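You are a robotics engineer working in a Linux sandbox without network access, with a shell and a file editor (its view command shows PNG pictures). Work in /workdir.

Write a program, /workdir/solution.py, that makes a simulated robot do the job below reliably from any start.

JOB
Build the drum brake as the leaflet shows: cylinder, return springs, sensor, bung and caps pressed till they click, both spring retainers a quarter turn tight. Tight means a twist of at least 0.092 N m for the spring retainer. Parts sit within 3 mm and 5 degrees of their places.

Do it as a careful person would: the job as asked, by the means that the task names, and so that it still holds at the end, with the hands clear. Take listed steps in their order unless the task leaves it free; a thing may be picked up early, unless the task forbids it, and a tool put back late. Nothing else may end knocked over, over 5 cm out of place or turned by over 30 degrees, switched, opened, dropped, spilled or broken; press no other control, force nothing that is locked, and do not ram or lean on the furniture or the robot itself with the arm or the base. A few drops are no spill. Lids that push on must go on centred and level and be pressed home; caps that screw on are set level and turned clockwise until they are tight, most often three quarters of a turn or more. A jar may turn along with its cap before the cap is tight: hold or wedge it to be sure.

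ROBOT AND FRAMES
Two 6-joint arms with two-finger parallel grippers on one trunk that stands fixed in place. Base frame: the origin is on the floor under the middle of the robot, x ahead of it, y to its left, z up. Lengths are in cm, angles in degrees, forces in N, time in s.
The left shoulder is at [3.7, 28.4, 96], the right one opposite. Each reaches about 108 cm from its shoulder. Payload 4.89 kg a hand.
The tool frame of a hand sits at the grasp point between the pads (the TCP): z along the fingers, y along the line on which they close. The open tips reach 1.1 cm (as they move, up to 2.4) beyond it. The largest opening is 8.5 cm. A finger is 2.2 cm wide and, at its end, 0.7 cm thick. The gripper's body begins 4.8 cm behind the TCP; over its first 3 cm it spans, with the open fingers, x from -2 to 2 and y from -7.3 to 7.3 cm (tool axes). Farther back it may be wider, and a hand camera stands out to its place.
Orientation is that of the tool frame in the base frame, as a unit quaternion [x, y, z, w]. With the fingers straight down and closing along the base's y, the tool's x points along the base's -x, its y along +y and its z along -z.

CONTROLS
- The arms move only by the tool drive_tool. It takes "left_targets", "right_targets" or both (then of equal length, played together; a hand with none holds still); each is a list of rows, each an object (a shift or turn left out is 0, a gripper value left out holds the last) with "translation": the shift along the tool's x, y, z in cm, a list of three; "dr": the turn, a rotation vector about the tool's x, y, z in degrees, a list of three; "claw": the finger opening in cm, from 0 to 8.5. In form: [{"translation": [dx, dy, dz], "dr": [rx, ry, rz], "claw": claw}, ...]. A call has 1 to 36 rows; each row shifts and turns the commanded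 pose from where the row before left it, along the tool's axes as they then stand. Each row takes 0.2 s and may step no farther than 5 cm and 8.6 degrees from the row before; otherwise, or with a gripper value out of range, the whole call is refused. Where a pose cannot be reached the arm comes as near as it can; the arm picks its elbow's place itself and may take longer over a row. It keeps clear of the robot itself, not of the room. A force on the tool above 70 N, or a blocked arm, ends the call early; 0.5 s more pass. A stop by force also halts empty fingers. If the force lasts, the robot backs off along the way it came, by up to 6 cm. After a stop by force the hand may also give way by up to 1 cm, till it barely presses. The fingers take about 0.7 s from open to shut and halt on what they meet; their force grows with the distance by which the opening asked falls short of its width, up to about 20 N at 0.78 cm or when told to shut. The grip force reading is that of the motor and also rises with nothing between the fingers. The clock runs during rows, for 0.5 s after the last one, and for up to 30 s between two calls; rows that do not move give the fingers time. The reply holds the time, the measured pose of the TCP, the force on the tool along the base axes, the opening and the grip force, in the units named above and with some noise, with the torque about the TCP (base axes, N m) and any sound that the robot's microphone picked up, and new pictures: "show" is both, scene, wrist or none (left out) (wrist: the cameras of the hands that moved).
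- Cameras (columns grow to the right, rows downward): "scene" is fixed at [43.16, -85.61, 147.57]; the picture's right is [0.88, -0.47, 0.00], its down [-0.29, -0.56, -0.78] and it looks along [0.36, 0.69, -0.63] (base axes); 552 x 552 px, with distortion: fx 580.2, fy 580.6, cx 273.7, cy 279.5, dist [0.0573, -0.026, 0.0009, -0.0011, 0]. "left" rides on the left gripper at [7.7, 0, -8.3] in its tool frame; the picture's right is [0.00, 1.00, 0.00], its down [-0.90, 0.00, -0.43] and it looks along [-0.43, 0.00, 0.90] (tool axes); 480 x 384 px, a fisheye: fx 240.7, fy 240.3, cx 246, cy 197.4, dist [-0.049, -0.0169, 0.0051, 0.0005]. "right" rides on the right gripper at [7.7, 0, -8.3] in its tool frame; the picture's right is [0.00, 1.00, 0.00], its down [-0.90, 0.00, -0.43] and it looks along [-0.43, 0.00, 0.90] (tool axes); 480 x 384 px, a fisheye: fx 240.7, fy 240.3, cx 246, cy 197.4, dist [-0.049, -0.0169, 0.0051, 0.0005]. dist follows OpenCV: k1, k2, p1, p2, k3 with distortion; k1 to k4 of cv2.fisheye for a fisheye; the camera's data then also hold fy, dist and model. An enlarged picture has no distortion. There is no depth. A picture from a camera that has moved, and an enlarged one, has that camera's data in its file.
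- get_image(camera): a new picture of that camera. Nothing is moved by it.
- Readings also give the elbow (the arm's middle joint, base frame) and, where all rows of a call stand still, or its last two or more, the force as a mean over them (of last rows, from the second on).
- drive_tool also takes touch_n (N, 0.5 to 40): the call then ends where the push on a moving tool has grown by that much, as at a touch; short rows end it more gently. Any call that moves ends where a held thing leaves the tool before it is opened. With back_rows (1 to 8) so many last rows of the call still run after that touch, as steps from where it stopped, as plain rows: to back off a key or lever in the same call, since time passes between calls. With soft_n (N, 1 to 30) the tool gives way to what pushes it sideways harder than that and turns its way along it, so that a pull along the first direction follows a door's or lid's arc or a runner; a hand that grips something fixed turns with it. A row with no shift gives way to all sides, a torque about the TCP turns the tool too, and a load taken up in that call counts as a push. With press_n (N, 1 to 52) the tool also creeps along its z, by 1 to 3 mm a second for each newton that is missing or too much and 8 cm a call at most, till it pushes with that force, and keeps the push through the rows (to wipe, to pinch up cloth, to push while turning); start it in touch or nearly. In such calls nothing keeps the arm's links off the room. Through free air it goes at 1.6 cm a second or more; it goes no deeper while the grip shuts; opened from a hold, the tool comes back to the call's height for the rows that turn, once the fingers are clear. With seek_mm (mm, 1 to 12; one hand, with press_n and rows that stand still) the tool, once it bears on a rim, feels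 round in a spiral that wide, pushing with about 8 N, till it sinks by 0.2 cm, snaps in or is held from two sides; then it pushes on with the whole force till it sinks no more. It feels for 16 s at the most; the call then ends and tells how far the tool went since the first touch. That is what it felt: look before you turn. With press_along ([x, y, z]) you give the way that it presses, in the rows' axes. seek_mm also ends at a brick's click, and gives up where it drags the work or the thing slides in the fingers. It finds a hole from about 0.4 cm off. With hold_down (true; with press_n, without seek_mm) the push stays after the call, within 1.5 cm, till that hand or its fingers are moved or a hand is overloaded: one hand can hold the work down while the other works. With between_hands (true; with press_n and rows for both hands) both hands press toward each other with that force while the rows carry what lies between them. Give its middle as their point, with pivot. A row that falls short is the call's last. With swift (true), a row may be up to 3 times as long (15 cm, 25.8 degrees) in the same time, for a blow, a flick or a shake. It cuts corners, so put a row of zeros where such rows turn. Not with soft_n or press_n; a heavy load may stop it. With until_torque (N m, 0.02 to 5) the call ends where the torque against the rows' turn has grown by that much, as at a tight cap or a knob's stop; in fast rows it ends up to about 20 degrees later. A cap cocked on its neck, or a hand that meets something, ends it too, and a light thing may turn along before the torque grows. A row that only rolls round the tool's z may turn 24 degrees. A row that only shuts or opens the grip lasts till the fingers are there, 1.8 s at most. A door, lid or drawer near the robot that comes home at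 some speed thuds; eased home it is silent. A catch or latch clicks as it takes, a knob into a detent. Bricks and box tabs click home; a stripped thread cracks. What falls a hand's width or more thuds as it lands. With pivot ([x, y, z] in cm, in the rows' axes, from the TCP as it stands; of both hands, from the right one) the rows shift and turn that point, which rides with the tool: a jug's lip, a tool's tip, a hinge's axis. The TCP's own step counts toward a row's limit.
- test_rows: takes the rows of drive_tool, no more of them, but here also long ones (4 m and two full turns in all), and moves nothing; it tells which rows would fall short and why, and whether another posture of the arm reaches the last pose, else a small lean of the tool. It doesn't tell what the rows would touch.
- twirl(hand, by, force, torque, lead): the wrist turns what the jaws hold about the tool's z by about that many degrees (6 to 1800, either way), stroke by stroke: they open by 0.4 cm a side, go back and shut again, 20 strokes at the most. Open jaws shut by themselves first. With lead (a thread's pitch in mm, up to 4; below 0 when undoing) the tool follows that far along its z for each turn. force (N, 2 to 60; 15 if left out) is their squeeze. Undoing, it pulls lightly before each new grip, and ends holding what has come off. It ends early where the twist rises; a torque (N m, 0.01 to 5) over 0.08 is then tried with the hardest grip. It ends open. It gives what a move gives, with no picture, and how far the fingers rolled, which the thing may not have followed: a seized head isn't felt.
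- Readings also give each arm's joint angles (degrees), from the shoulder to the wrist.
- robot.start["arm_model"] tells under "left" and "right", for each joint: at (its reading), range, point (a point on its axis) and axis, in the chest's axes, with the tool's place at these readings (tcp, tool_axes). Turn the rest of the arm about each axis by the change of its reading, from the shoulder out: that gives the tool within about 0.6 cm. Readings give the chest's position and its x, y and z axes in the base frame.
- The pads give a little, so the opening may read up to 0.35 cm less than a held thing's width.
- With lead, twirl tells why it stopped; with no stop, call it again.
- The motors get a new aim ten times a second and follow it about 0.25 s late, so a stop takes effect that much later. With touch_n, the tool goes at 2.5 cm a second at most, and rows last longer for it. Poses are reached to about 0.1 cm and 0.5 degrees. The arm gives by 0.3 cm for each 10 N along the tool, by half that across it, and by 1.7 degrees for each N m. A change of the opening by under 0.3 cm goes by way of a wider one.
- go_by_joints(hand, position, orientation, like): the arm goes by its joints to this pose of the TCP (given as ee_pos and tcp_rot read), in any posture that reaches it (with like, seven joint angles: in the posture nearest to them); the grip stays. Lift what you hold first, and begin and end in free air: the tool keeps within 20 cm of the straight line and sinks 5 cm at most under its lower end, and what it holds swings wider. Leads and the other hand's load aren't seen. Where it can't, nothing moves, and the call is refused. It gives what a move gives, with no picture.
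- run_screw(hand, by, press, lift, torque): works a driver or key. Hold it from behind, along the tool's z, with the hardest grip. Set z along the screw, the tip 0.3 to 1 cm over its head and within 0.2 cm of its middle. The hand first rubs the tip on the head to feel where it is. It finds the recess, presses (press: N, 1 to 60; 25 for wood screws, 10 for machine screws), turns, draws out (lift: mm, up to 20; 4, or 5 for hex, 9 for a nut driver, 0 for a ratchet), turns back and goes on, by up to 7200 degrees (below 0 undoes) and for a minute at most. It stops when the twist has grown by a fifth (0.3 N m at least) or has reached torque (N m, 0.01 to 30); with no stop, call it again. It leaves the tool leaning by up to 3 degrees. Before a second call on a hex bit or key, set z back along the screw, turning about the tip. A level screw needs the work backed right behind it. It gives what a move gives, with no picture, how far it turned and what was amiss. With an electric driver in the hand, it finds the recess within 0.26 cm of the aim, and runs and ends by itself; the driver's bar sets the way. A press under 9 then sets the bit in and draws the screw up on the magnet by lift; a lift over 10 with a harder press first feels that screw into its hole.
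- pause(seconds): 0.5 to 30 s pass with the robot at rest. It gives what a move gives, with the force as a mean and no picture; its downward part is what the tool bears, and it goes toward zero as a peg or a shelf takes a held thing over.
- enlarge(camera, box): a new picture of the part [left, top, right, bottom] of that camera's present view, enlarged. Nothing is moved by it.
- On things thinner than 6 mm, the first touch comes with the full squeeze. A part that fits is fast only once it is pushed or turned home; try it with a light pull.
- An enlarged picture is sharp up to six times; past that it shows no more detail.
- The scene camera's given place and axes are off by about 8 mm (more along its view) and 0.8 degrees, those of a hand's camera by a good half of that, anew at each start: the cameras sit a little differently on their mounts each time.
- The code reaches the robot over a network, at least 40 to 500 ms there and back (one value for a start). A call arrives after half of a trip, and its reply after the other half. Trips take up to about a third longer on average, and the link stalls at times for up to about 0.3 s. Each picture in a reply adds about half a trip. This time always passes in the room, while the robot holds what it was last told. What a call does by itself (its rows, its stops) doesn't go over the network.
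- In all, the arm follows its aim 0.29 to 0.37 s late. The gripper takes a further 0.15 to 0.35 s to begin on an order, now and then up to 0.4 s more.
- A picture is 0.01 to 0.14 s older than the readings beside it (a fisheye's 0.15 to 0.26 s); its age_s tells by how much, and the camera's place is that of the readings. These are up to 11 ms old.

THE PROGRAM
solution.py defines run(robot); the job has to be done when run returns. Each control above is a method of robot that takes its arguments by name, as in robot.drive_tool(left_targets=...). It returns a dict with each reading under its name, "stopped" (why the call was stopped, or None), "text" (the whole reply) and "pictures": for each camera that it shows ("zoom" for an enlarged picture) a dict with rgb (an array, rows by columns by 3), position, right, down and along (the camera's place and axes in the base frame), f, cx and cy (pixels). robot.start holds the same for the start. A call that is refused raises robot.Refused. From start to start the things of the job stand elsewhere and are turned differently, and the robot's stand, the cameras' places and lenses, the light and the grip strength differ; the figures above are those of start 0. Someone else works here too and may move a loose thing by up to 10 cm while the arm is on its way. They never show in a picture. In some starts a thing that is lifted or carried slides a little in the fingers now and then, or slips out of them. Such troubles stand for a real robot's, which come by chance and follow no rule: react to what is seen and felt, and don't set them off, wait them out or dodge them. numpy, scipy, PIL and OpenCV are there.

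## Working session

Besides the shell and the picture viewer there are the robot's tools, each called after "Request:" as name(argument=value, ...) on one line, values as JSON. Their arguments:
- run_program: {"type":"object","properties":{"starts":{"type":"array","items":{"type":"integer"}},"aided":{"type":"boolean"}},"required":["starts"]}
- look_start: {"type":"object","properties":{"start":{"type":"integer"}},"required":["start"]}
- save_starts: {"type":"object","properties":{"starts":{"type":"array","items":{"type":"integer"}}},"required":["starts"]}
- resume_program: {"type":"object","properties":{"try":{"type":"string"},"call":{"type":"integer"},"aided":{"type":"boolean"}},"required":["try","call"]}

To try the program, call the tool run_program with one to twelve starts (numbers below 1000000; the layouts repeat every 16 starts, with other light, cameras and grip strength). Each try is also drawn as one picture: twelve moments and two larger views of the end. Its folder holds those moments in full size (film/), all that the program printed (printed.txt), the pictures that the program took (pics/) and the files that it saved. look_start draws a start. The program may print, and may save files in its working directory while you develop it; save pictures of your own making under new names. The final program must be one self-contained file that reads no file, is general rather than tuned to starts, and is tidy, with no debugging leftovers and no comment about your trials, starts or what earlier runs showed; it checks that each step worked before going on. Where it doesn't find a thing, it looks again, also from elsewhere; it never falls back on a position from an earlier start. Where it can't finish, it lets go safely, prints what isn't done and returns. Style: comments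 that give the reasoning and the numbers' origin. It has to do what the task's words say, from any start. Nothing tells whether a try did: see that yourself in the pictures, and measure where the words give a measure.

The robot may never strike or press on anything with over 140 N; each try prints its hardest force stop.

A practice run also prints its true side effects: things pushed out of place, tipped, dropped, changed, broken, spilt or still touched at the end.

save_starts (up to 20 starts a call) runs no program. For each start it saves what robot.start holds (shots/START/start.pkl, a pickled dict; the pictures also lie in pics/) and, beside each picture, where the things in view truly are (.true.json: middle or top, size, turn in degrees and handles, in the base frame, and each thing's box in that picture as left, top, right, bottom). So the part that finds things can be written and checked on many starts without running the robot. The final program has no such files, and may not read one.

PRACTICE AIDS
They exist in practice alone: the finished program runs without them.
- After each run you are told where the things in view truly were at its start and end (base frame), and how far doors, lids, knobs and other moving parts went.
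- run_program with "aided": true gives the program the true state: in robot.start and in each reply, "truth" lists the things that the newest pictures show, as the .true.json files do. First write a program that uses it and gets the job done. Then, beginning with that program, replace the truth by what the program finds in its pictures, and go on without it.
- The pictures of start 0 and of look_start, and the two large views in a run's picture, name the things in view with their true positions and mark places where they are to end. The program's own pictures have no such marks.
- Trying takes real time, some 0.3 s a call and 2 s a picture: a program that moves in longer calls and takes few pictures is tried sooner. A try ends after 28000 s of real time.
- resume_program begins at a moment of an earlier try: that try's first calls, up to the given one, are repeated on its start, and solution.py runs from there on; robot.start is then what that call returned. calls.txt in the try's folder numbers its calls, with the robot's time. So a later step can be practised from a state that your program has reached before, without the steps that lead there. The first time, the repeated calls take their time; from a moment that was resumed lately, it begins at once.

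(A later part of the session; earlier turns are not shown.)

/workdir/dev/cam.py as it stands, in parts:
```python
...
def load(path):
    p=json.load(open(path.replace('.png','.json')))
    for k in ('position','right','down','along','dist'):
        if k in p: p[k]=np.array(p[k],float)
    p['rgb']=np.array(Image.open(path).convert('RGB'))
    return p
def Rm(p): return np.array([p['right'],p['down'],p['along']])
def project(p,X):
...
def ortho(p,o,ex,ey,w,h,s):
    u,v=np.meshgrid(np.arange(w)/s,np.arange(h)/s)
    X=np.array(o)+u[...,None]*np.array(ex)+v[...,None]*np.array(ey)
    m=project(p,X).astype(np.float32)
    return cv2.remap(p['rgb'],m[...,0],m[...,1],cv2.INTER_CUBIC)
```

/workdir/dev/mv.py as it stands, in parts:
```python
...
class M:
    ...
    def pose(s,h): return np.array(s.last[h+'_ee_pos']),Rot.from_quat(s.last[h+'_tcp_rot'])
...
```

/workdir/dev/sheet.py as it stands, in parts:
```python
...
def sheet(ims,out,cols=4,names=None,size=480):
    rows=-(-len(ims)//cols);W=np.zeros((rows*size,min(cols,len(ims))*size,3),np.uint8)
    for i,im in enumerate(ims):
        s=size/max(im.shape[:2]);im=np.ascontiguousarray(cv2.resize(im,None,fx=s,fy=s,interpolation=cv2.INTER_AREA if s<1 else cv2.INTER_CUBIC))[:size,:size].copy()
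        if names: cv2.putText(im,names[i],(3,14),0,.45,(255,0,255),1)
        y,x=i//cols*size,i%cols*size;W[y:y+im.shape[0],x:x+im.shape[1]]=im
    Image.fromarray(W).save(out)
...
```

```bash
cd /workdir/dev; cat > ba0.py <<'EOF'
from cam import *
import pickle,glob
from scipy.spatial.transform import Rotation as Rot
from scipy.optimize import least_squares
from scipy.ndimage import map_coordinates
from sheet import sheet
np.set_printoptions(precision=3,suppress=True,linewidth=150)
def circle(p,C,r,w):
    g=cv2.GaussianBlur(p['rgb'].astype(np.float32).mean(2),(0,0),1)
    a=np.linspace(0,2*np.pi,90,endpoint=False);U=np.c_[np.cos(a),np.sin(a),0*a];C=np.array(C,float)
    for ww in w:
        s=np.linspace(-ww,ww,81);X=C+(r+s)[None,:,None]*U[:,None];uv=project(p,X)
        v=map_coordinates(g,[uv[...,1],uv[...,0]],order=3,mode='nearest');d=-np.gradient(v,axis=1);e=s[d.argmax(1)]
        A=np.c_[U[:,:2],np.ones(90)];x=least_squares(lambda x:A@x-e,[0,0,0],loss='cauchy',f_scale=ww/10).x
        C[:2]+=x[:2];r+=x[2]
    return C,r,np.median(np.abs(A@x-e))
def hub(p,C):
    im=ortho(p,C+[-2.5,-2.5,0],[1,0,0],[0,1,0],100,100,20).astype(np.float32).mean(2)
    T=np.zeros((61,61),np.float32);cv2.circle(T,(30,30),24,1,-1)
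    r=cv2.matchTemplate(im,T,cv2.TM_CCOEFF_NORMED);y,x=np.unravel_index(r.argmax(),r.shape)
    return circle(p,C+[-2.5+(x+30)/20,-2.5+(y+30)/20,0],1.2,(.25,.1,.06))
if __name__=='__main__':
  for h in('right','left'):
    P=[pickle.load(open(f,'rb')) for f in sorted(glob.glob(f'../runs/007_start0/cal_{h}*.pkl'))]
    C0=np.array([80.4,-.9,77.8]);obs=[]
    for p in P:
        C,r,e=hub(p,C0.copy());obs.append((project(p,C),r/np.linalg.norm(C-p['position']),e))
    print(np.array([o[2] for o in obs]))
    if h=='right':sheet([p['rgb'] for p in P],'../pics/s.png',7,size=200)
    for src in('cam','tool'):
        if src=='cam': B=[(p['position'],Rot.from_matrix(Rm(p).T)) for p in P]
        else:
            M=Rot.from_matrix(np.array([[0,1,0],[-.903,0,-.429],[-.429,0,.903]]).T)
            B=[(p['tcp']+Rot.from_quat(p['quat']).apply([7.7,0,-8.35]),Rot.from_quat(p['quat'])*M) for p in P]
        def res(x):
            o=[]
            for (c,R),p,(uv,rr,e) in zip(B,P,obs):
                X=(R*Rot.from_rotvec(x[3:6],degrees=True)).inv().apply(x[6:9]-c-R.apply(x[:3]))
                o+=[X[0]-X[2]*(uv[0]-p['cx'])/p['f'],X[1]-X[2]*(uv[1]-p['cy'])/p['f'],rr*np.linalg.norm(X)-x[9]]
            return np.array(o)
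        s=least_squares(res,np.r_[np.zeros(6),C0,1.2],loss='soft_l1',f_scale=.05)
        print(h,src,s.x,res(s.x).reshape(-1,3).std(0))
        if src=='cam':print(res(s.x).reshape(-1,3).T[:2])
EOF
python3 ba0.py
```

```text
[0.001 0.001 0.002 0.002 0.002 0.001 0.001 0.002 0.002 0.002 0.002 0.002 0.002 0.002 0.001 0.004 0.001 0.002 0.002 0.001 0.001 0.002 0.002 0.002
 0.002 0.002 0.002 0.002]
right cam [ 0.061 -0.415  0.559  0.065 -0.315  0.045 80.416 -0.975 77.209  1.201] [0.019 0.013 0.005]
[[-0.004 -0.015 -0.003 -0.012  0.015 -0.006 -0.001  0.024  0.019 -0.002 -0.042  0.023  0.005 -0.005 -0.002  0.022  0.009 -0.018 -0.011  0.002 -0.018
  -0.015  0.022  0.008 -0.027 -0.004  0.054 -0.007]
 [-0.007 -0.007  0.002  0.011  0.006  0.019  0.023 -0.009  0.018 -0.013 -0.029 -0.009  0.005 -0.006 -0.002  0.006  0.015 -0.008  0.013  0.003 -0.024
   0.002  0.013 -0.006 -0.014  0.007 -0.017  0.004]]
right tool [ 0.036 -0.398  0.618  0.069 -0.234  0.016 80.488 -1.004 77.154  1.2  ] [0.016 0.011 0.005]
[0.003 0.001 0.003 0.003 0.001 0.001 0.002 0.003 0.002 0.002 0.002 0.002 0.002 0.001 0.002 0.002 0.001 0.002 0.002 0.003 0.002 0.002 0.002 0.002
 0.002 0.002 0.003 0.002]
left cam [ 0.13  -0.004 -0.158  0.074 -0.538 -0.096 80.455 -1.027 77.256  1.197] [0.014 0.011 0.003]
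[[-0.006  0.012  0.003  0.011  0.005  0.006 -0.009  0.01   0.012 -0.009 -0.012  0.007  0.005 -0.018 -0.014  0.022 -0.004 -0.004  0.013  0.011 -0.012
   0.014 -0.005 -0.02  -0.034 -0.024  0.024  0.011]
 [-0.     0.002  0.016  0.004  0.005  0.005 -0.016  0.006 -0.008 -0.007 -0.019  0.006 -0.011 -0.008  0.012 -0.     0.018  0.002  0.001 -0.003 -0.009
  -0.004  0.026 -0.008  0.012 -0.01  -0.015  0.007]]
left tool [ 0.112  0.005 -0.093  0.032 -0.492 -0.113 80.5   -0.995 77.154  1.196] [0.015 0.011 0.004]
```

View /workdir/pics/s.png

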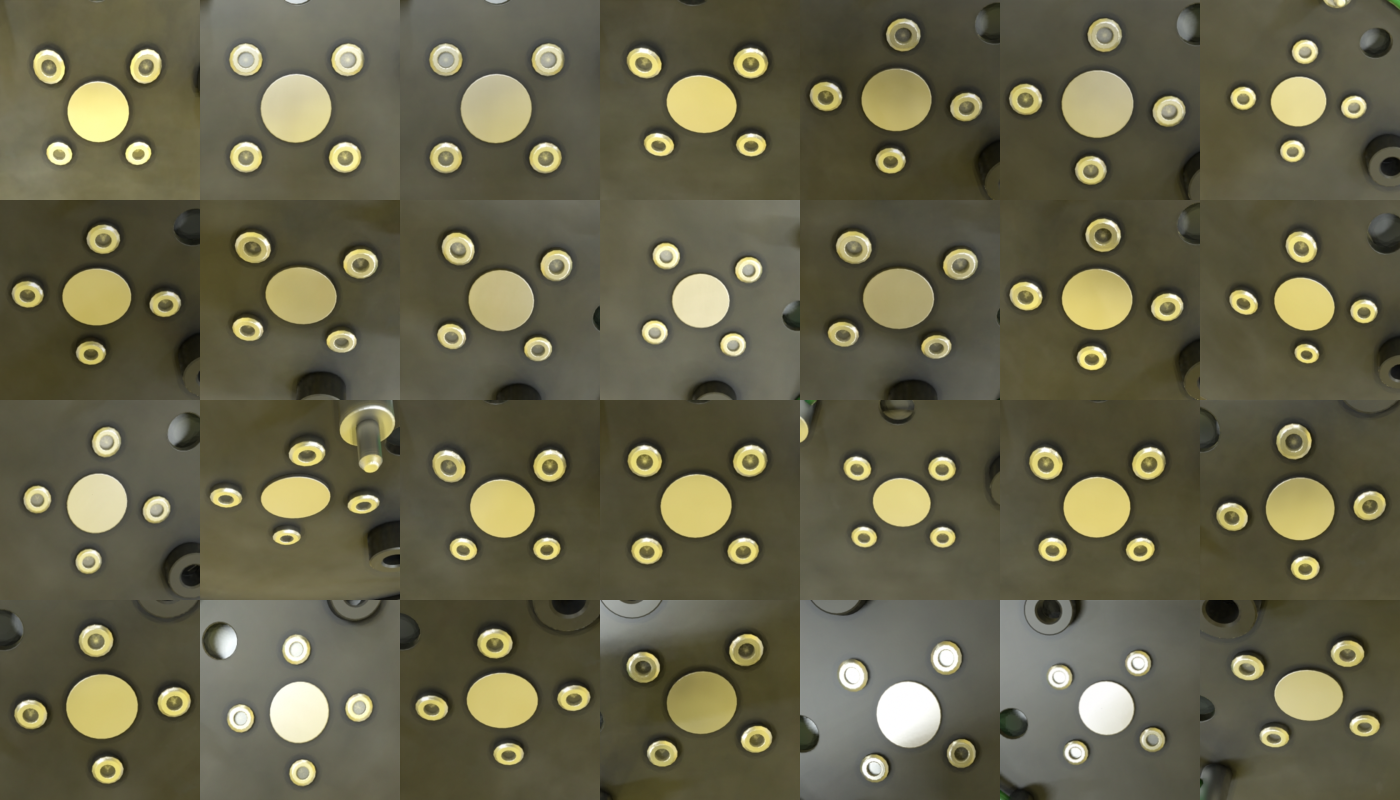

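```bash
cd /workdir; mkdir -p src; cat > src/a_base.py <<'EOF'
"""Builds the drum brake of the leaflet with two arms and their hand cameras.

Lengths are in cm, angles in degrees, forces in N. Shapes and seats were measured in enlarged
pictures of the parts; where anything lies is found anew at every start, by fitting these
shapes to the edges in the pictures.
"""
import functools
import itertools

import cv2
import numpy as np
from scipy import ndimage
from scipy.optimize import least_squares
from scipy.spatial.transform import Rotation

X, Y, Z = np.eye(3)


class Trouble(Exception):
    """A step did not work out; the message says what was seen or felt."""


# ---------------------------------------------------------------------------- geometry

def norm(v):
    return np.linalg.norm(v, axis=-1)


def unit(v):
    v = np.asarray(v, float)
    return v / np.maximum(norm(v), 1e-12)[..., None]


def turn(axis, degrees):
    return cv2.Rodrigues(unit(axis) * np.radians(degrees))[0]


def rotvec(R):
    return Rotation.from_matrix(R).as_rotvec(degrees=True)


def from_rotvec(v):
    return turn(v, norm(v))


def angle(a, b):
    return np.degrees(np.arccos(np.clip(unit(a) @ unit(b), -1, 1)))


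def heading(v):
    return np.degrees(np.arctan2(v[1], v[0]))


def bearing(degrees):
    """Level unit vectors with these headings."""
    a = np.radians(degrees)
    return np.stack([np.cos(a), np.sin(a), np.zeros_like(a)], -1)


def swing(a, b):
    """The least rotation that takes direction a to direction b."""
    axis = np.cross(a, b)
    if norm(axis) < 1e-9:
        axis = np.cross(a, X if abs(unit(a)[0]) < 0.9 else Y)
    return turn(axis, angle(a, b))


def frame(y, z):
    """Right-handed axes with this z, and y as near to the given one as can be."""
    x = unit(np.cross(y, z))
    return np.column_stack([x, np.cross(unit(z), x), unit(z)])


class Pose:
    """A rigid motion: call it on points, chain it with @."""

    def __init__(self, p=(0, 0, 0), R=np.eye(3)):
        self.p, self.R = np.array(p, float), np.array(R, float)

    def __call__(self, points):
        return np.asarray(points) @ self.R.T + self.p

    def __matmul__(self, other):
        return Pose(self(other.p), self.R @ other.R)

    @property
    def inv(self):
        return Pose(-self.p @ self.R, self.R.T)

    def shifted(self, by):
        return Pose(self.p + by, self.R)

    def turned(self, R, about):
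        return Pose(R @ (self.p - about) + about, R @ self.R)

    def toward(self, other, share):
        return Pose(self.p + share * (other.p - self.p),
                    self.R @ from_rotvec(share * rotvec(self.R.T @ other.R)))

    def gap(self, other):
        """Distance and angle to another pose."""
        return norm(other.p - self.p), norm(rotvec(self.R.T @ other.R))
EOF
cat > dev/tmp_arm.py <<'EOF'
exec(open('/workdir/src/a_base.py').read())
import pickle,time
class View:
    def __init__(s,pic,eye): s.rgb=pic['rgb'];s.eye=eye;s.f=np.array([pic['f'],pic.get('fy',pic['f'])]);s.c=np.array([pic['cx'],pic['cy']]);s.k=pic.get('dist')
    def project(s,P):
        c=s.eye.inv(P)
        if s.k is None: return c[...,:2]/c[...,2:]*s.f+s.c
        r=norm(c[...,:2])+1e-9;t=np.arctan2(r,c[...,2]);return c[...,:2]*(t*np.polyval([*s.k[::-1],1],t*t)/r)[...,None]*s.f+s.c
class Arm:
    def __init__(s,robot,name):
        s.robot=robot;s.name=name;s.side=1 if name=='left' else -1;s.read(robot.start);s.base=np.array([6,42*s.side,96.])
        s.lens=robot.start['pictures'][name];c=s.lens
        s.mount=s.pose.inv@Pose(c['position'],frame(c['down'],c['along']))
    def read(s,r): s.r=r;s.pose=Pose(r[s.name+'_ee_pos'],Rotation.from_quat(r[s.name+'_tcp_rot']).as_matrix());s.width=r[s.name+'_gripper_width'];s.force=np.array(r[s.name+'_wrist_force'])
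    def ik(s,T):
        w=T.p-24.2*T.R[:,2]-s.base;h=heading(w)+s.side*np.degrees(np.arcsin(13.4/norm(w[:2])));n=bearing(h+90)
        u=unit(np.cross(T.R[:,2],n));w1=w-10*u;w1-=n*(w1@n)
        return norm(w1),np.degrees(np.arctan2(T.R[:,1]@u,-T.R[:,0]@u))
    def go(s,T,claw=None,still=2,**kw):
        d,a=s.pose.gap(T);n=int(max(1,np.ceil(d/4.8),np.ceil(a/8.3)));rows=[];c=s.pose
        for i in range(n):
            t=s.pose.toward(T,(i+1)/n);e=c.inv@t;c=t;rows.append({'translation':e.p.tolist(),'dr':rotvec(e.R).tolist()})
        if claw is not None: rows[0]['claw']=claw
        s.read(s.robot.drive_tool(**{s.name+'_targets':rows+[{}]*still},**kw))
        if s.r['stopped'] or s.pose.gap(T)[0]>.4: print('SHORT',s.name,s.r['stopped'],s.pose.gap(T),s.ik(T))
    def zoom(s,P,name=None):
        uv=View(s.lens,s.pose@s.mount).project(P);lo,hi=uv.min(0),uv.max(0);w=min(max((hi-lo).max(),30),384)/2;c=np.clip((lo+hi)/2,w,np.array([480,384])-w)
        r=s.robot.enlarge(camera=s.name,box=np.r_[c-w,c+w].tolist());p=r['pictures']['zoom']
        if name: s.save(p,name)
        return View(p,s.pose@s.mount)
    def save(s,p,name): pickle.dump(dict(p,hand=s.name,tcp=s.pose.p,quat=Rotation.from_matrix(s.pose.R).as_quat(),width=s.width),open(name+'.pkl','wb'))
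    def wide(s,name=None):
        p=s.robot.get_image(camera=s.name)['pictures'][s.name]
        if name: s.save(p,name)
        return View(p,s.pose@s.mount)
    def viewpose(s,P,dist,az,el,off=10,roll=0):
        R=turn(Z,az)@turn(Y,180-(90-el-(25.4-off)));d=turn(Z,az)@turn(Y,el)@X;R=turn(d,roll)@R
        return Pose(np.array(P)-dist*d-R@s.mount.p,R)
def ball(c,r): return np.array(c)+r*unit(np.array([v for v in itertools.product((-1,0,1),repeat=3) if any(v)]))
DOWN=turn(Y,180)
EOF
cat > solution.py <<'EOF'
exec(open('/workdir/dev/tmp_arm.py').read())
def run(robot):
    print(time.time())
    A=[Arm(robot,'left'),Arm(robot,'right')]
    home=lambda a:Pose([60,42*a.side,106],DOWN)
    for a in A: a.go(home(a))
    g=np.stack(np.meshgrid(np.arange(50,120,.25),np.arange(-35,35,.25),[77.15],indexing='ij'),-1)[:,:,0]
    for a in A:
        for j,y in enumerate((50,30,10)):
            y=y*a.side-3
            a.go(Pose([80,y,106],turn(Y,-0)@DOWN))
            v=a.wide(f'wide_{a.name}{j}')
            for i,x in enumerate((66,86,106)):
                for k,dy in enumerate((-10,10)):
                    a.zoom(np.array([[x+u,y+dy+w,75] for u in(-11,11) for w in(-11,11)]),f'tile_{a.name}{j}{i}{k}')
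        print(a.ik(a.pose),a.r[a.name+'_joint angles'])
        m=v.project(g).astype('f4');im=cv2.remap(v.rgb,m,None,cv2.INTER_LINEAR).max(2).astype('f4')
        K=np.zeros((101,101),'f4');cv2.circle(K,(50,50),49,1,-1)
        sc=cv2.matchTemplate(im,K,cv2.TM_CCORR);sc[:25]=1e12;i,j=np.unravel_index(sc.argmin(),sc.shape);C=g[i+50,j+50];print('plate',C)
        for i,(d,az,el,off,roll) in enumerate(((30,0,75,10,0),(15,0,80,20,0),(15,60,55,-10,0),(28,70,50,15,0),(16,20,40,0,40),(15,-30,60,10,-40),(30,-10,50,-5,-30))):
            a.go(a.viewpose(C,d,-az*a.side,el,off,roll*a.side));print(a.ik(a.pose),a.r[a.name+'_joint angles'])
            a.zoom(ball(C,4),f'cal_{a.name}{i}')
            if d>20:a.zoom(C+13*bearing(np.arange(0,360,30.)),f'plate_{a.name}{i}')
        a.go(home(a))
    print(time.time())
EOF
```

```text
(no output)
```

Request:
run_program(starts=[0,1,2,3], aided=true)

```text
start 0: the program ran to its end; ended at 77 s after 86 calls; force stops 0; side effects: none; picture: runs/008_start0/film.png
truly, at the start (base frame, cm): brake piston middle [77.3, 47.5, 75.2], turned 116.0 degrees; brake piston middle [61.2, 45.0, 75.2], turned -76.0 degrees; silver brake shoe middle [83.1, 12.5, 75.9], turned -99.0 degrees; blue brake shoe middle [73.5, -14.8, 75.9], turned -130.0 degrees; adjuster strut middle [79.5, 36.5, 76.7], turned -90.0 degrees; yellow hold-down spring middle [85.7, -58.2, 75.1], turned 80.0 degrees; yellow hold-down spring middle [93.4, -19.8, 75.1], turned -131.0 degrees; handbrake lever middle [103.8, -40.3, 74.6], turned 40.0 degrees; adjuster pawl middle [89.6, -36.8, 75.3], turned 86.0 degrees; wheel cylinder middle [101.3, 30.0, 76.1], turned -99.0 degrees; red return spring middle [83.6, 36.2, 75.5], turned -96.0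 degrees; green return spring middle [95.4, 43.6, 75.2], turned -157.0 degrees; spring retainer middle [73.6, -50.9, 74.4], turned 51.0 degrees; spring retainer middle [77.7, -28.1, 74.4], turned 73.0 degrees; white pivot cap middle [87.8, -51.7, 74.5], turned -141.0 degrees; white pivot cap middle [92.4, -50.2, 74.5], turned 119.0 degrees
truly, at the end (base frame, cm): brake piston middle [77.3, 47.5, 75.2], turned 116.0 degrees; brake piston middle [61.2, 45.0, 75.2], turned -76.0 degrees; silver brake shoe middle [83.1, 12.5, 75.9], turned -99.0 degrees; blue brake shoe middle [73.5, -14.8, 75.9], turned -130.0 degrees; adjuster strut middle [79.5, 36.5, 76.7], turned -90.0 degrees; yellow hold-down spring middle [85.7, -58.2, 75.1], turned 80.0 degrees; yellow hold-down spring middle [93.4, -19.8, 75.1], turned -131.0 degrees; handbrake lever middle [103.8, -40.3, 74.6], turned 40.0 degrees; adjuster pawl middle [89.6, -36.8, 75.3], turned 86.0 degrees; wheel cylinder middle [101.3, 30.0, 76.1], turned -99.0 degrees; red return spring middle [83.6, 36.2, 75.5], turned -96.0 degrees; green return spring middle [95.4, 43.6, 75.2], turned -157.0 degrees; spring retainer middle [73.6, -50.9, 74.4], turned 51.0 degrees; spring retainer middle [77.7, -28.1, 74.4], turned 73.0 degrees; white pivot cap middle [87.8, -51.7, 74.5], turned -141.0 degrees; white pivot cap middle [92.4, -50.2, 74.5], turned 119.0 degrees
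1797946666.3480918
SHORT left None (np.float64(0.46840153714521415), np.float64(7.016709298534876e-15)) (np.float64(78.5873484406053), np.float64(-15.891460345805774))
(np.float64(78.75387340371759), np.float64(-15.6219253152402)) [15.6, 49.2, 0.0, 30.9, 80.2, 90.0, 15.6]
plate [80.75 -1.   77.15]
(np.float64(79.34758131079619), np.float64(-21.018775643852514)) [21.0, 57.8, 0.0, 27.8, 85.5, 89.9, 21.0]
(np.float64(79.20121099885169), np.float64(-19.931009272261182)) [20.0, 68.0, 0.0, 28.5, 100.7, 91.3, 20.0]
(np.float64(75.11662375239675), np.float64(39.55610530688244)) [20.6, 60.8, 0.0, 46.3, 106.8, 90.3, -39.6]
(np.float64(64.19255422691896), np.float64(56.516798071216)) [9.7, 37.8, 0.0, 76.5, 130.3, 64.8, -56.5]
SHORT left None (np.float64(0.45881588699080406), np.float64(1.2064337796076443)) (np.float64(64.87832944250209), np.float64(29.705934289330614))
(np.float64(64.78786383369028), np.float64(30.383744829744142)) [27.9, 52.0, 0.0, 75.1, 154.0, 109.2, -30.3]
SHORT left None (np.float64(0.41671929593914386), np.float64(0.9988775710787157)) (np.float64(66.29104672130498), np.float64(-87.28716797469018))
(np.float64(66.1483937094427), np.float64(-87.47967413414399)) [21.3, 50.5, 0.0, 71.9, 142.3, 98.2, 87.6]
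(np.float64(61.117606721672225), np.float64(-58.56031902183448)) [22.5, 34.8, 0.0, 83.2, 136.7, 84.5, 58.6]
SHORT left None (np.float64(0.47169905660282657), np.float64(0.4287603524180126)) (np.float64(54.404596660847766), np.float64(14.367956151098042))
(np.float64(76.22768018470924), np.float64(11.697287175593136)) [11.7, 43.2, 0.0, 42.2, 85.4, 90.0, 11.7]
plate [81.    0.   77.15]
(np.float64(79.50668595549402), np.float64(20.266381571878707)) [20.2, 58.1, 0.0, 26.6, 84.1, 89.7, 20.2]
(np.float64(79.33271362361153), np.float64(19.372275772185727)) [19.4, 68.4, 0.0, 27.7, 100.6, 91.6, 19.3]
(np.float64(74.53881030152054), np.float64(-40.083345917234496)) [19.9, 59.6, 0.0, 48.4, 107.9, 90.1, -40.0]
(np.float64(64.17178707675659), np.float64(-57.806232892037556)) [8.6, 37.7, 0.0, 76.5, 129.4, 64.4, -57.8]
(np.float64(64.26469764945969), np.float64(-30.41412424419295)) [27.3, 52.0, 0.0, 76.4, 156.4, 109.4, -30.3]
(np.float64(66.2694323112483), np.float64(86.7782053926961)) [20.5, 49.8, 0.0, 71.6, 140.3, 97.5, 86.7]
(np.float64(60.741365221014846), np.float64(57.208142623353034)) [21.7, 34.3, 0.0, 84.0, 137.0, 84.3, 57.2]
1797946744.0900948

start 1: the program ran to its end; ended at 60 s after 86 calls; force stops 0; side effects: none; picture: runs/008_start1/film.png
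truly, at the start (base frame, cm): brake piston middle [66.2, 12.3, 75.2], turned 118.0 degrees; brake piston middle [63.1, -4.3, 75.2], turned 18.0 degrees; silver brake shoe middle [81.5, 4.9, 75.9], turned -106.0 degrees; blue brake shoe middle [80.8, -27.9, 75.9], turned -79.0 degrees; adjuster strut middle [80.2, 25.7, 75.8], turned -3.0 degrees; yellow hold-down spring middle [65.2, -61.9, 75.1], turned -32.0 degrees; yellow hold-down spring middle [60.6, -32.6, 75.1], turned 2.0 degrees; handbrake lever middle [79.5, -43.9, 75.6], turned 172.0 degrees; adjuster pawl middle [65.9, -47.0, 74.7], turned 36.0 degrees; wheel cylinder middle [100.8, 28.8, 76.1], turned -13.0 degrees; red return spring middle [70.8, 34.4, 75.8], turned 35.0 degrees; green return spring middle [96.5, 17.8, 74.9], turned 100.0 degrees; spring retainer middle [76.5, -61.9, 74.4], turned 59.0 degrees; spring retainer middle [86.3, -39.0, 75.0], turned -1.0 degrees; white pivot cap middle [76.3, -56.4, 74.5], turned 46.0 degrees; white pivot cap middle [88.9, -45.2, 75.5], turned 90.0 degrees
truly, at the end (base frame, cm): brake piston middle [66.2, 12.3, 75.2], turned 118.0 degrees; brake piston middle [63.1, -4.3, 75.2], turned 18.0 degrees; silver brake shoe middle [81.5, 4.9, 75.9], turned -106.0 degrees; blue brake shoe middle [80.8, -27.9, 75.9], turned -79.0 degrees; adjuster strut middle [80.2, 25.7, 75.8], turned -3.0 degrees; yellow hold-down spring middle [65.2, -61.9, 75.1], turned -32.0 degrees; yellow hold-down spring middle [60.6, -32.6, 75.1], turned 2.0 degrees; handbrake lever middle [79.5, -43.9, 75.6], turned 172.0 degrees; adjuster pawl middle [65.9, -47.0, 74.7], turned 36.0 degrees; wheel cylinder middle [100.8, 28.8, 76.1], turned -13.0 degrees; red return spring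 middle [70.8, 34.4, 75.8], turned 35.0 degrees; green return spring middle [96.5, 17.8, 74.9], turned 100.0 degrees; spring retainer middle [76.5, -61.9, 74.4], turned 59.0 degrees; spring retainer middle [86.3, -39.0, 75.0], turned -1.0 degrees; white pivot cap middle [76.3, -56.4, 74.5], turned 46.0 degrees; white pivot cap middle [88.9, -45.2, 75.5], turned 90.0 degrees
1797946671.4419239
SHORT left None (np.float64(0.4544227107000735), np.float64(7.016709298534876e-15)) (np.float64(71.63878826441805), np.float64(14.274198870555916))
(np.float64(78.53127610783531), np.float64(-15.798701832388236)) [15.8, 48.8, 0.0, 32.0, 80.8, 90.0, 15.8]
plate [ 80.5  -12.5   77.15]
SHORT left None (np.float64(8.621379426251247), np.float64(0.5271959299498475)) (np.float64(85.40883819332507), np.float64(-27.826088364448374))
(np.float64(81.68798860618172), np.float64(-23.326389792305584)) [23.3, 68.6, 0.0, 1.1, 69.8, 90.0, 23.3]
SHORT left None (np.float64(15.712982175559585), np.float64(3.3571840293255626)) (np.float64(85.27355337791313), np.float64(-26.69044153241432))
(np.float64(81.6828822377977), np.float64(-23.987351907046328)) [24.0, 71.1, 0.0, 1.3, 73.8, 90.2, 24.0]
(np.float64(81.20995159243773), np.float64(32.48993190804788)) [27.6, 77.7, 0.0, 12.1, 89.4, 90.1, -32.5]
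(np.float64(68.46899666995331), np.float64(47.796394441443354)) [18.3, 44.2, 0.0, 66.3, 129.9, 67.2, -47.7]
(np.float64(72.31673008093885), np.float64(22.4974357098035)) [35.4, 61.6, 0.0, 55.6, 142.6, 113.3, -22.5]
(np.float64(72.68158990695296), np.float64(-94.53620847715194)) [28.8, 58.4, 0.0, 54.4, 130.7, 100.1, 94.5]
(np.float64(67.54255580058314), np.float64(-66.25881191032454)) [30.8, 43.2, 0.0, 68.5, 131.2, 87.2, 66.4]
(np.float64(76.32590267873327), np.float64(11.792941585895374)) [11.7, 43.4, 0.0, 41.8, 85.2, 90.1, 11.8]
plate [ 80.5  -10.75  77.15]
(np.float64(74.57863028463075), np.float64(13.273791940027136)) [13.1, 46.5, 0.0, 48.2, 94.2, 89.9, 13.3]
(np.float64(74.136062752701), np.float64(12.422339031561412)) [12.4, 57.2, 0.0, 49.7, 111.4, 90.8, 12.4]
(np.float64(69.81006197284525), np.float64(-47.2371519924923)) [13.0, 52.1, 0.0, 62.6, 114.3, 90.5, -47.3]
(np.float64(60.936866494448694), np.float64(-67.65429213060585)) [-0.2, 32.9, 0.0, 83.6, 127.4, 62.3, -67.6]
(np.float64(58.10931555482952), np.float64(-37.35696699706948)) [19.5, 46.1, 0.0, 89.4, 165.9, 105.9, -37.5]
(np.float64(60.59034668223367), np.float64(78.55418516182444)) [12.3, 43.6, 0.0, 84.3, 147.9, 94.6, 78.6]
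(np.float64(55.648141631990136), np.float64(49.20457913196802)) [12.7, 27.4, 0.0, 94.2, 139.1, 81.4, 49.2]
1797946747.270627

start 2: the program ran to its end; ended at 82 s after 86 calls; force stops 0; side effects: none; picture: runs/008_start2/film.png
truly, at the start (base frame, cm): brake piston middle [61.5, 22.4, 75.2], turned 86.0 degrees; brake piston middle [70.5, 44.5, 75.2], turned 71.0 degrees; silver brake shoe middle [73.5, 12.9, 75.9], turned -96.0 degrees; blue brake shoe middle [79.5, -28.3, 75.9], turned -85.0 degrees; adjuster strut middle [79.8, 29.6, 76.2], turned -24.0 degrees; yellow hold-down spring middle [86.0, -55.5, 75.1], turned -96.0 degrees; yellow hold-down spring middle [71.7, -55.8, 75.1], turned 65.0 degrees; handbrake lever middle [105.2, -43.5, 74.6], turned 68.0 degrees; adjuster pawl middle [96.0, -28.8, 74.3], turned -53.0 degrees; wheel cylinder middle [65.2, 43.4, 76.1], turned -69.0 degrees; red return spring middle [99.7, 33.7, 75.1], turned -143.0 degrees; green return spring middle [82.1, 36.8, 75.8], turned -169.0 degrees; spring retainer middle [75.1, -49.7, 75.4], turned -10.0 degrees; spring retainer middle [69.5, -45.5, 75.4], turned -97.0 degrees; white pivot cap middle [61.4, -23.4, 74.5], turned -161.0 degrees; white pivot cap middle [62.3, -31.4, 74.5], turned -19.0 degrees
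truly, at the end (base frame, cm): brake piston middle [61.5, 22.4, 75.2], turned 86.0 degrees; brake piston middle [70.5, 44.5, 75.2], turned 71.0 degrees; silver brake shoe middle [73.5, 12.9, 75.9], turned -96.0 degrees; blue brake shoe middle [79.5, -28.3, 75.9], turned -85.0 degrees; adjuster strut middle [79.8, 29.6, 76.2], turned -24.0 degrees; yellow hold-down spring middle [86.0, -55.5, 75.1], turned -96.0 degrees; yellow hold-down spring middle [71.7, -55.8, 75.1], turned 65.0 degrees; handbrake lever middle [105.2, -43.5, 74.6], turned 68.0 degrees; adjuster pawl middle [96.0, -28.8, 74.3], turned -53.0 degrees; wheel cylinder middle [65.2, 43.4, 76.1], turned -69.0 degrees; red return spring middle [99.7, 33.7, 75.1], turned -143.0 degrees; green return spring middle [82.1, 36.8, 75.8], turned -169.0 degrees; spring retainer middle [75.1, -49.7, 75.4], turned -10.0 degrees; spring retainer middle [69.5, -45.5, 75.4], turned -97.0 degrees; white pivot cap middle [61.4, -23.4, 74.5], turned -161.0 degrees; white pivot cap middle [62.3, -31.4, 74.5], turned -19.0 degrees
1797946670.0042243
SHORT left None (np.float64(0.44609416046390976), np.float64(7.016709298534876e-15)) (np.float64(78.5873484406053), np.float64(-15.891460345805774))
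(np.float64(78.70976161240793), np.float64(-16.09814470104804)) [16.1, 49.1, 0.0, 31.1, 80.2, 90.0, 16.1]
plate [80.5  -6.25 77.15]
(np.float64(81.66741803491051), np.float64(-24.050803358237342)) [24.1, 69.9, 0.0, 3.0, 73.0, 89.7, 24.1]
(np.float64(81.66706181008976), np.float64(-23.20685545565325)) [23.3, 79.9, 0.0, 4.3, 88.5, 92.0, 23.2]
(np.float64(77.92599588365357), np.float64(36.136281890071366)) [24.0, 66.3, 0.0, 35.0, 100.6, 90.3, -36.1]
(np.float64(65.62390945129926), np.float64(52.21062886095139)) [13.6, 40.0, 0.0, 73.1, 130.9, 65.8, -52.3]
(np.float64(67.99873174381814), np.float64(26.506591974029366)) [31.8, 56.2, 0.0, 67.4, 150.0, 111.4, -26.5]
(np.float64(69.058407822222), np.float64(-90.95822592678974)) [24.9, 53.4, 0.0, 64.7, 136.8, 98.8, 90.9]
(np.float64(63.954053577223554), np.float64(-62.24782490573089)) [26.8, 38.3, 0.0, 77.0, 134.4, 86.2, 62.2]
(np.float64(76.54504932130133), np.float64(11.893178035215207)) [11.8, 43.6, 0.0, 40.9, 84.4, 89.9, 11.9]
plate [80.5  -5.25 77.15]
(np.float64(76.55353070018198), np.float64(16.930020050085787)) [16.9, 50.6, 0.0, 41.0, 91.2, 90.1, 16.9]
(np.float64(76.38003825548196), np.float64(16.29631873810898)) [16.3, 61.3, 0.0, 41.7, 107.5, 91.3, 16.3]
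(np.float64(71.95272339985617), np.float64(-43.84070608349478)) [16.4, 55.7, 0.0, 56.5, 111.9, 90.1, -43.8]
(np.float64(61.95237323825506), np.float64(-62.090904297010496)) [4.7, 34.5, 0.0, 81.4, 129.5, 63.7, -62.1]
(np.float64(60.73867771651375), np.float64(-33.56283321297682)) [23.8, 48.4, 0.0, 84.0, 161.6, 107.5, -33.6]
(np.float64(63.18380461160711), np.float64(83.0533600998631)) [16.6, 46.3, 0.0, 78.7, 144.5, 96.1, 83.0]
(np.float64(57.68018364706503), np.float64(53.38236007467845)) [17.6, 30.3, 0.0, 90.3, 138.7, 83.1, 53.5]
1797946752.9961123

start 3: the program ran to its end; ended at 72 s after 86 calls; force stops 0; side effects: none; picture: runs/008_start3/film.png
truly, at the start (base frame, cm): brake piston middle [81.5, 52.0, 75.3], turned 77.0 degrees; brake piston middle [84.4, 35.4, 76.2], turned -32.0 degrees; silver brake shoe middle [83.0, 20.0, 75.9], turned -94.0 degrees; blue brake shoe middle [82.6, -10.5, 75.9], turned -91.0 degrees; adjuster strut middle [62.8, 27.2, 74.8], turned 124.0 degrees; yellow hold-down spring middle [89.6, -34.6, 76.1], turned 52.0 degrees; yellow hold-down spring middle [66.9, 1.8, 75.1], turned -80.0 degrees; handbrake lever middle [84.8, -49.3, 74.6], turned 57.0 degrees; adjuster pawl middle [74.9, -31.9, 75.3], turned 152.0 degrees; wheel cylinder middle [69.9, 55.5, 76.1], turned 55.0 degrees; red return spring middle [98.2, 44.6, 74.9], turned -80.0 degrees; green return spring middle [88.7, 49.7, 75.4], turned -139.0 degrees; spring retainer middle [66.2, -20.8, 74.4], turned -71.0 degrees; spring retainer middle [98.2, -32.1, 74.4], turned 5.0 degrees; white pivot cap middle [66.9, -15.8, 74.5], turned 129.0 degrees; white pivot cap middle [89.6, -25.1, 75.5], turned -12.0 degrees
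truly, at the end (base frame, cm): brake piston middle [81.5, 52.0, 75.3], turned 77.0 degrees; brake piston middle [84.4, 35.4, 76.2], turned -32.0 degrees; silver brake shoe middle [83.0, 20.0, 75.9], turned -94.0 degrees; blue brake shoe middle [82.6, -10.5, 75.9], turned -91.0 degrees; adjuster strut middle [62.8, 27.2, 74.8], turned 124.0 degrees; yellow hold-down spring middle [89.6, -34.6, 76.1], turned 52.0 degrees; yellow hold-down spring middle [66.9, 1.8, 75.1], turned -80.0 degrees; handbrake lever middle [84.8, -49.3, 74.6], turned 57.0 degrees; adjuster pawl middle [74.9, -31.9, 75.3], turned 152.0 degrees; wheel cylinder middle [69.9, 55.5, 76.1], turned 55.0 degrees; red return spring middle [98.2, 44.6, 74.9], turned -80.0 degrees; green return spring middle [88.7, 49.7, 75.4], turned -139.0 degrees; spring retainer middle [66.2, -20.8, 74.4], turned -71.0 degrees; spring retainer middle [98.2, -32.1, 74.4], turned 5.0 degrees; white pivot cap middle [66.9, -15.8, 74.5], turned 129.0 degrees; white pivot cap middle [89.6, -25.1, 75.5], turned -12.0 degrees
1797946667.082315
(np.float64(78.55173107862645), np.float64(-15.96650521204184)) [15.9, 48.9, 0.0, 32.0, 80.8, 90.0, 16.0]
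plate [81.5   3.75 77.15]
(np.float64(77.87828851891398), np.float64(-17.670548736342433)) [17.7, 53.7, 0.0, 35.1, 88.5, 89.7, 17.7]
(np.float64(77.7484354659401), np.float64(-16.90112355251004)) [17.0, 64.4, 0.0, 35.6, 104.4, 91.6, 16.9]
(np.float64(73.54072619975598), np.float64(42.546793797884725)) [17.4, 58.0, 0.0, 51.7, 109.3, 90.2, -42.5]
(np.float64(63.454003179402534), np.float64(61.39724107383736)) [5.7, 36.6, 0.0, 78.2, 128.6, 64.0, -61.2]
SHORT left None (np.float64(0.4005121935872919), np.float64(0.4180477304737463)) (np.float64(62.617160350725996), np.float64(33.09474610146972))
(np.float64(62.634477817822905), np.float64(33.1559900813991)) [24.4, 49.9, 0.0, 80.0, 158.6, 107.7, -33.1]
(np.float64(64.45584587417235), np.float64(-84.15253029556531)) [17.6, 48.3, 0.0, 75.8, 144.1, 96.5, 84.2]
(np.float64(59.369721017053145), np.float64(-54.690265769366945)) [18.6, 32.4, 0.0, 86.9, 137.3, 83.4, 54.6]
(np.float64(76.37356316409986), np.float64(11.598946704318307)) [11.6, 43.5, 0.0, 41.6, 85.1, 90.0, 11.6]
plate [80.5   3.75 77.15]
(np.float64(80.83219579733704), np.float64(22.81693141029132)) [22.8, 63.1, 0.0, 17.0, 80.0, 89.8, 22.8]
(np.float64(80.58924816626619), np.float64(21.727027093651877)) [21.8, 72.5, 0.0, 19.0, 95.4, 91.5, 21.8]
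(np.float64(76.0962421764997), np.float64(-37.68288395595059)) [22.4, 62.7, 0.0, 42.6, 105.2, 90.3, -37.7]
(np.float64(64.87300324344618), np.float64(-54.248729804698215)) [11.9, 38.8, 0.0, 74.8, 130.4, 65.3, -54.2]
(np.float64(66.25264526821908), np.float64(-27.981904847665938)) [30.1, 54.1, 0.0, 71.7, 152.8, 110.9, -28.0]
(np.float64(67.68748840980899), np.float64(88.88830005726054)) [23.1, 51.8, 0.0, 68.2, 138.8, 98.0, 88.9]
(np.float64(62.516235730887296), np.float64(60.32913407219631)) [24.7, 36.3, 0.0, 80.3, 135.5, 85.3, 60.4]
1797946744.9589012
```

```bash
cd /workdir
cat >> dev/tmp_arm.py <<'EOF'
np.set_printoptions(precision=2,suppress=True,linewidth=170,legacy='1.25')
import builtins
def print(*a):
    with open('log.txt','a') as f: builtins.print(*a,file=f)
EOF
sed -i 's/(30,0,75,10,0),(15,0,80,20,0)/(30,0,62,10,0),(15,0,65,20,0)/' solution.py
```

```text
(no output)
```

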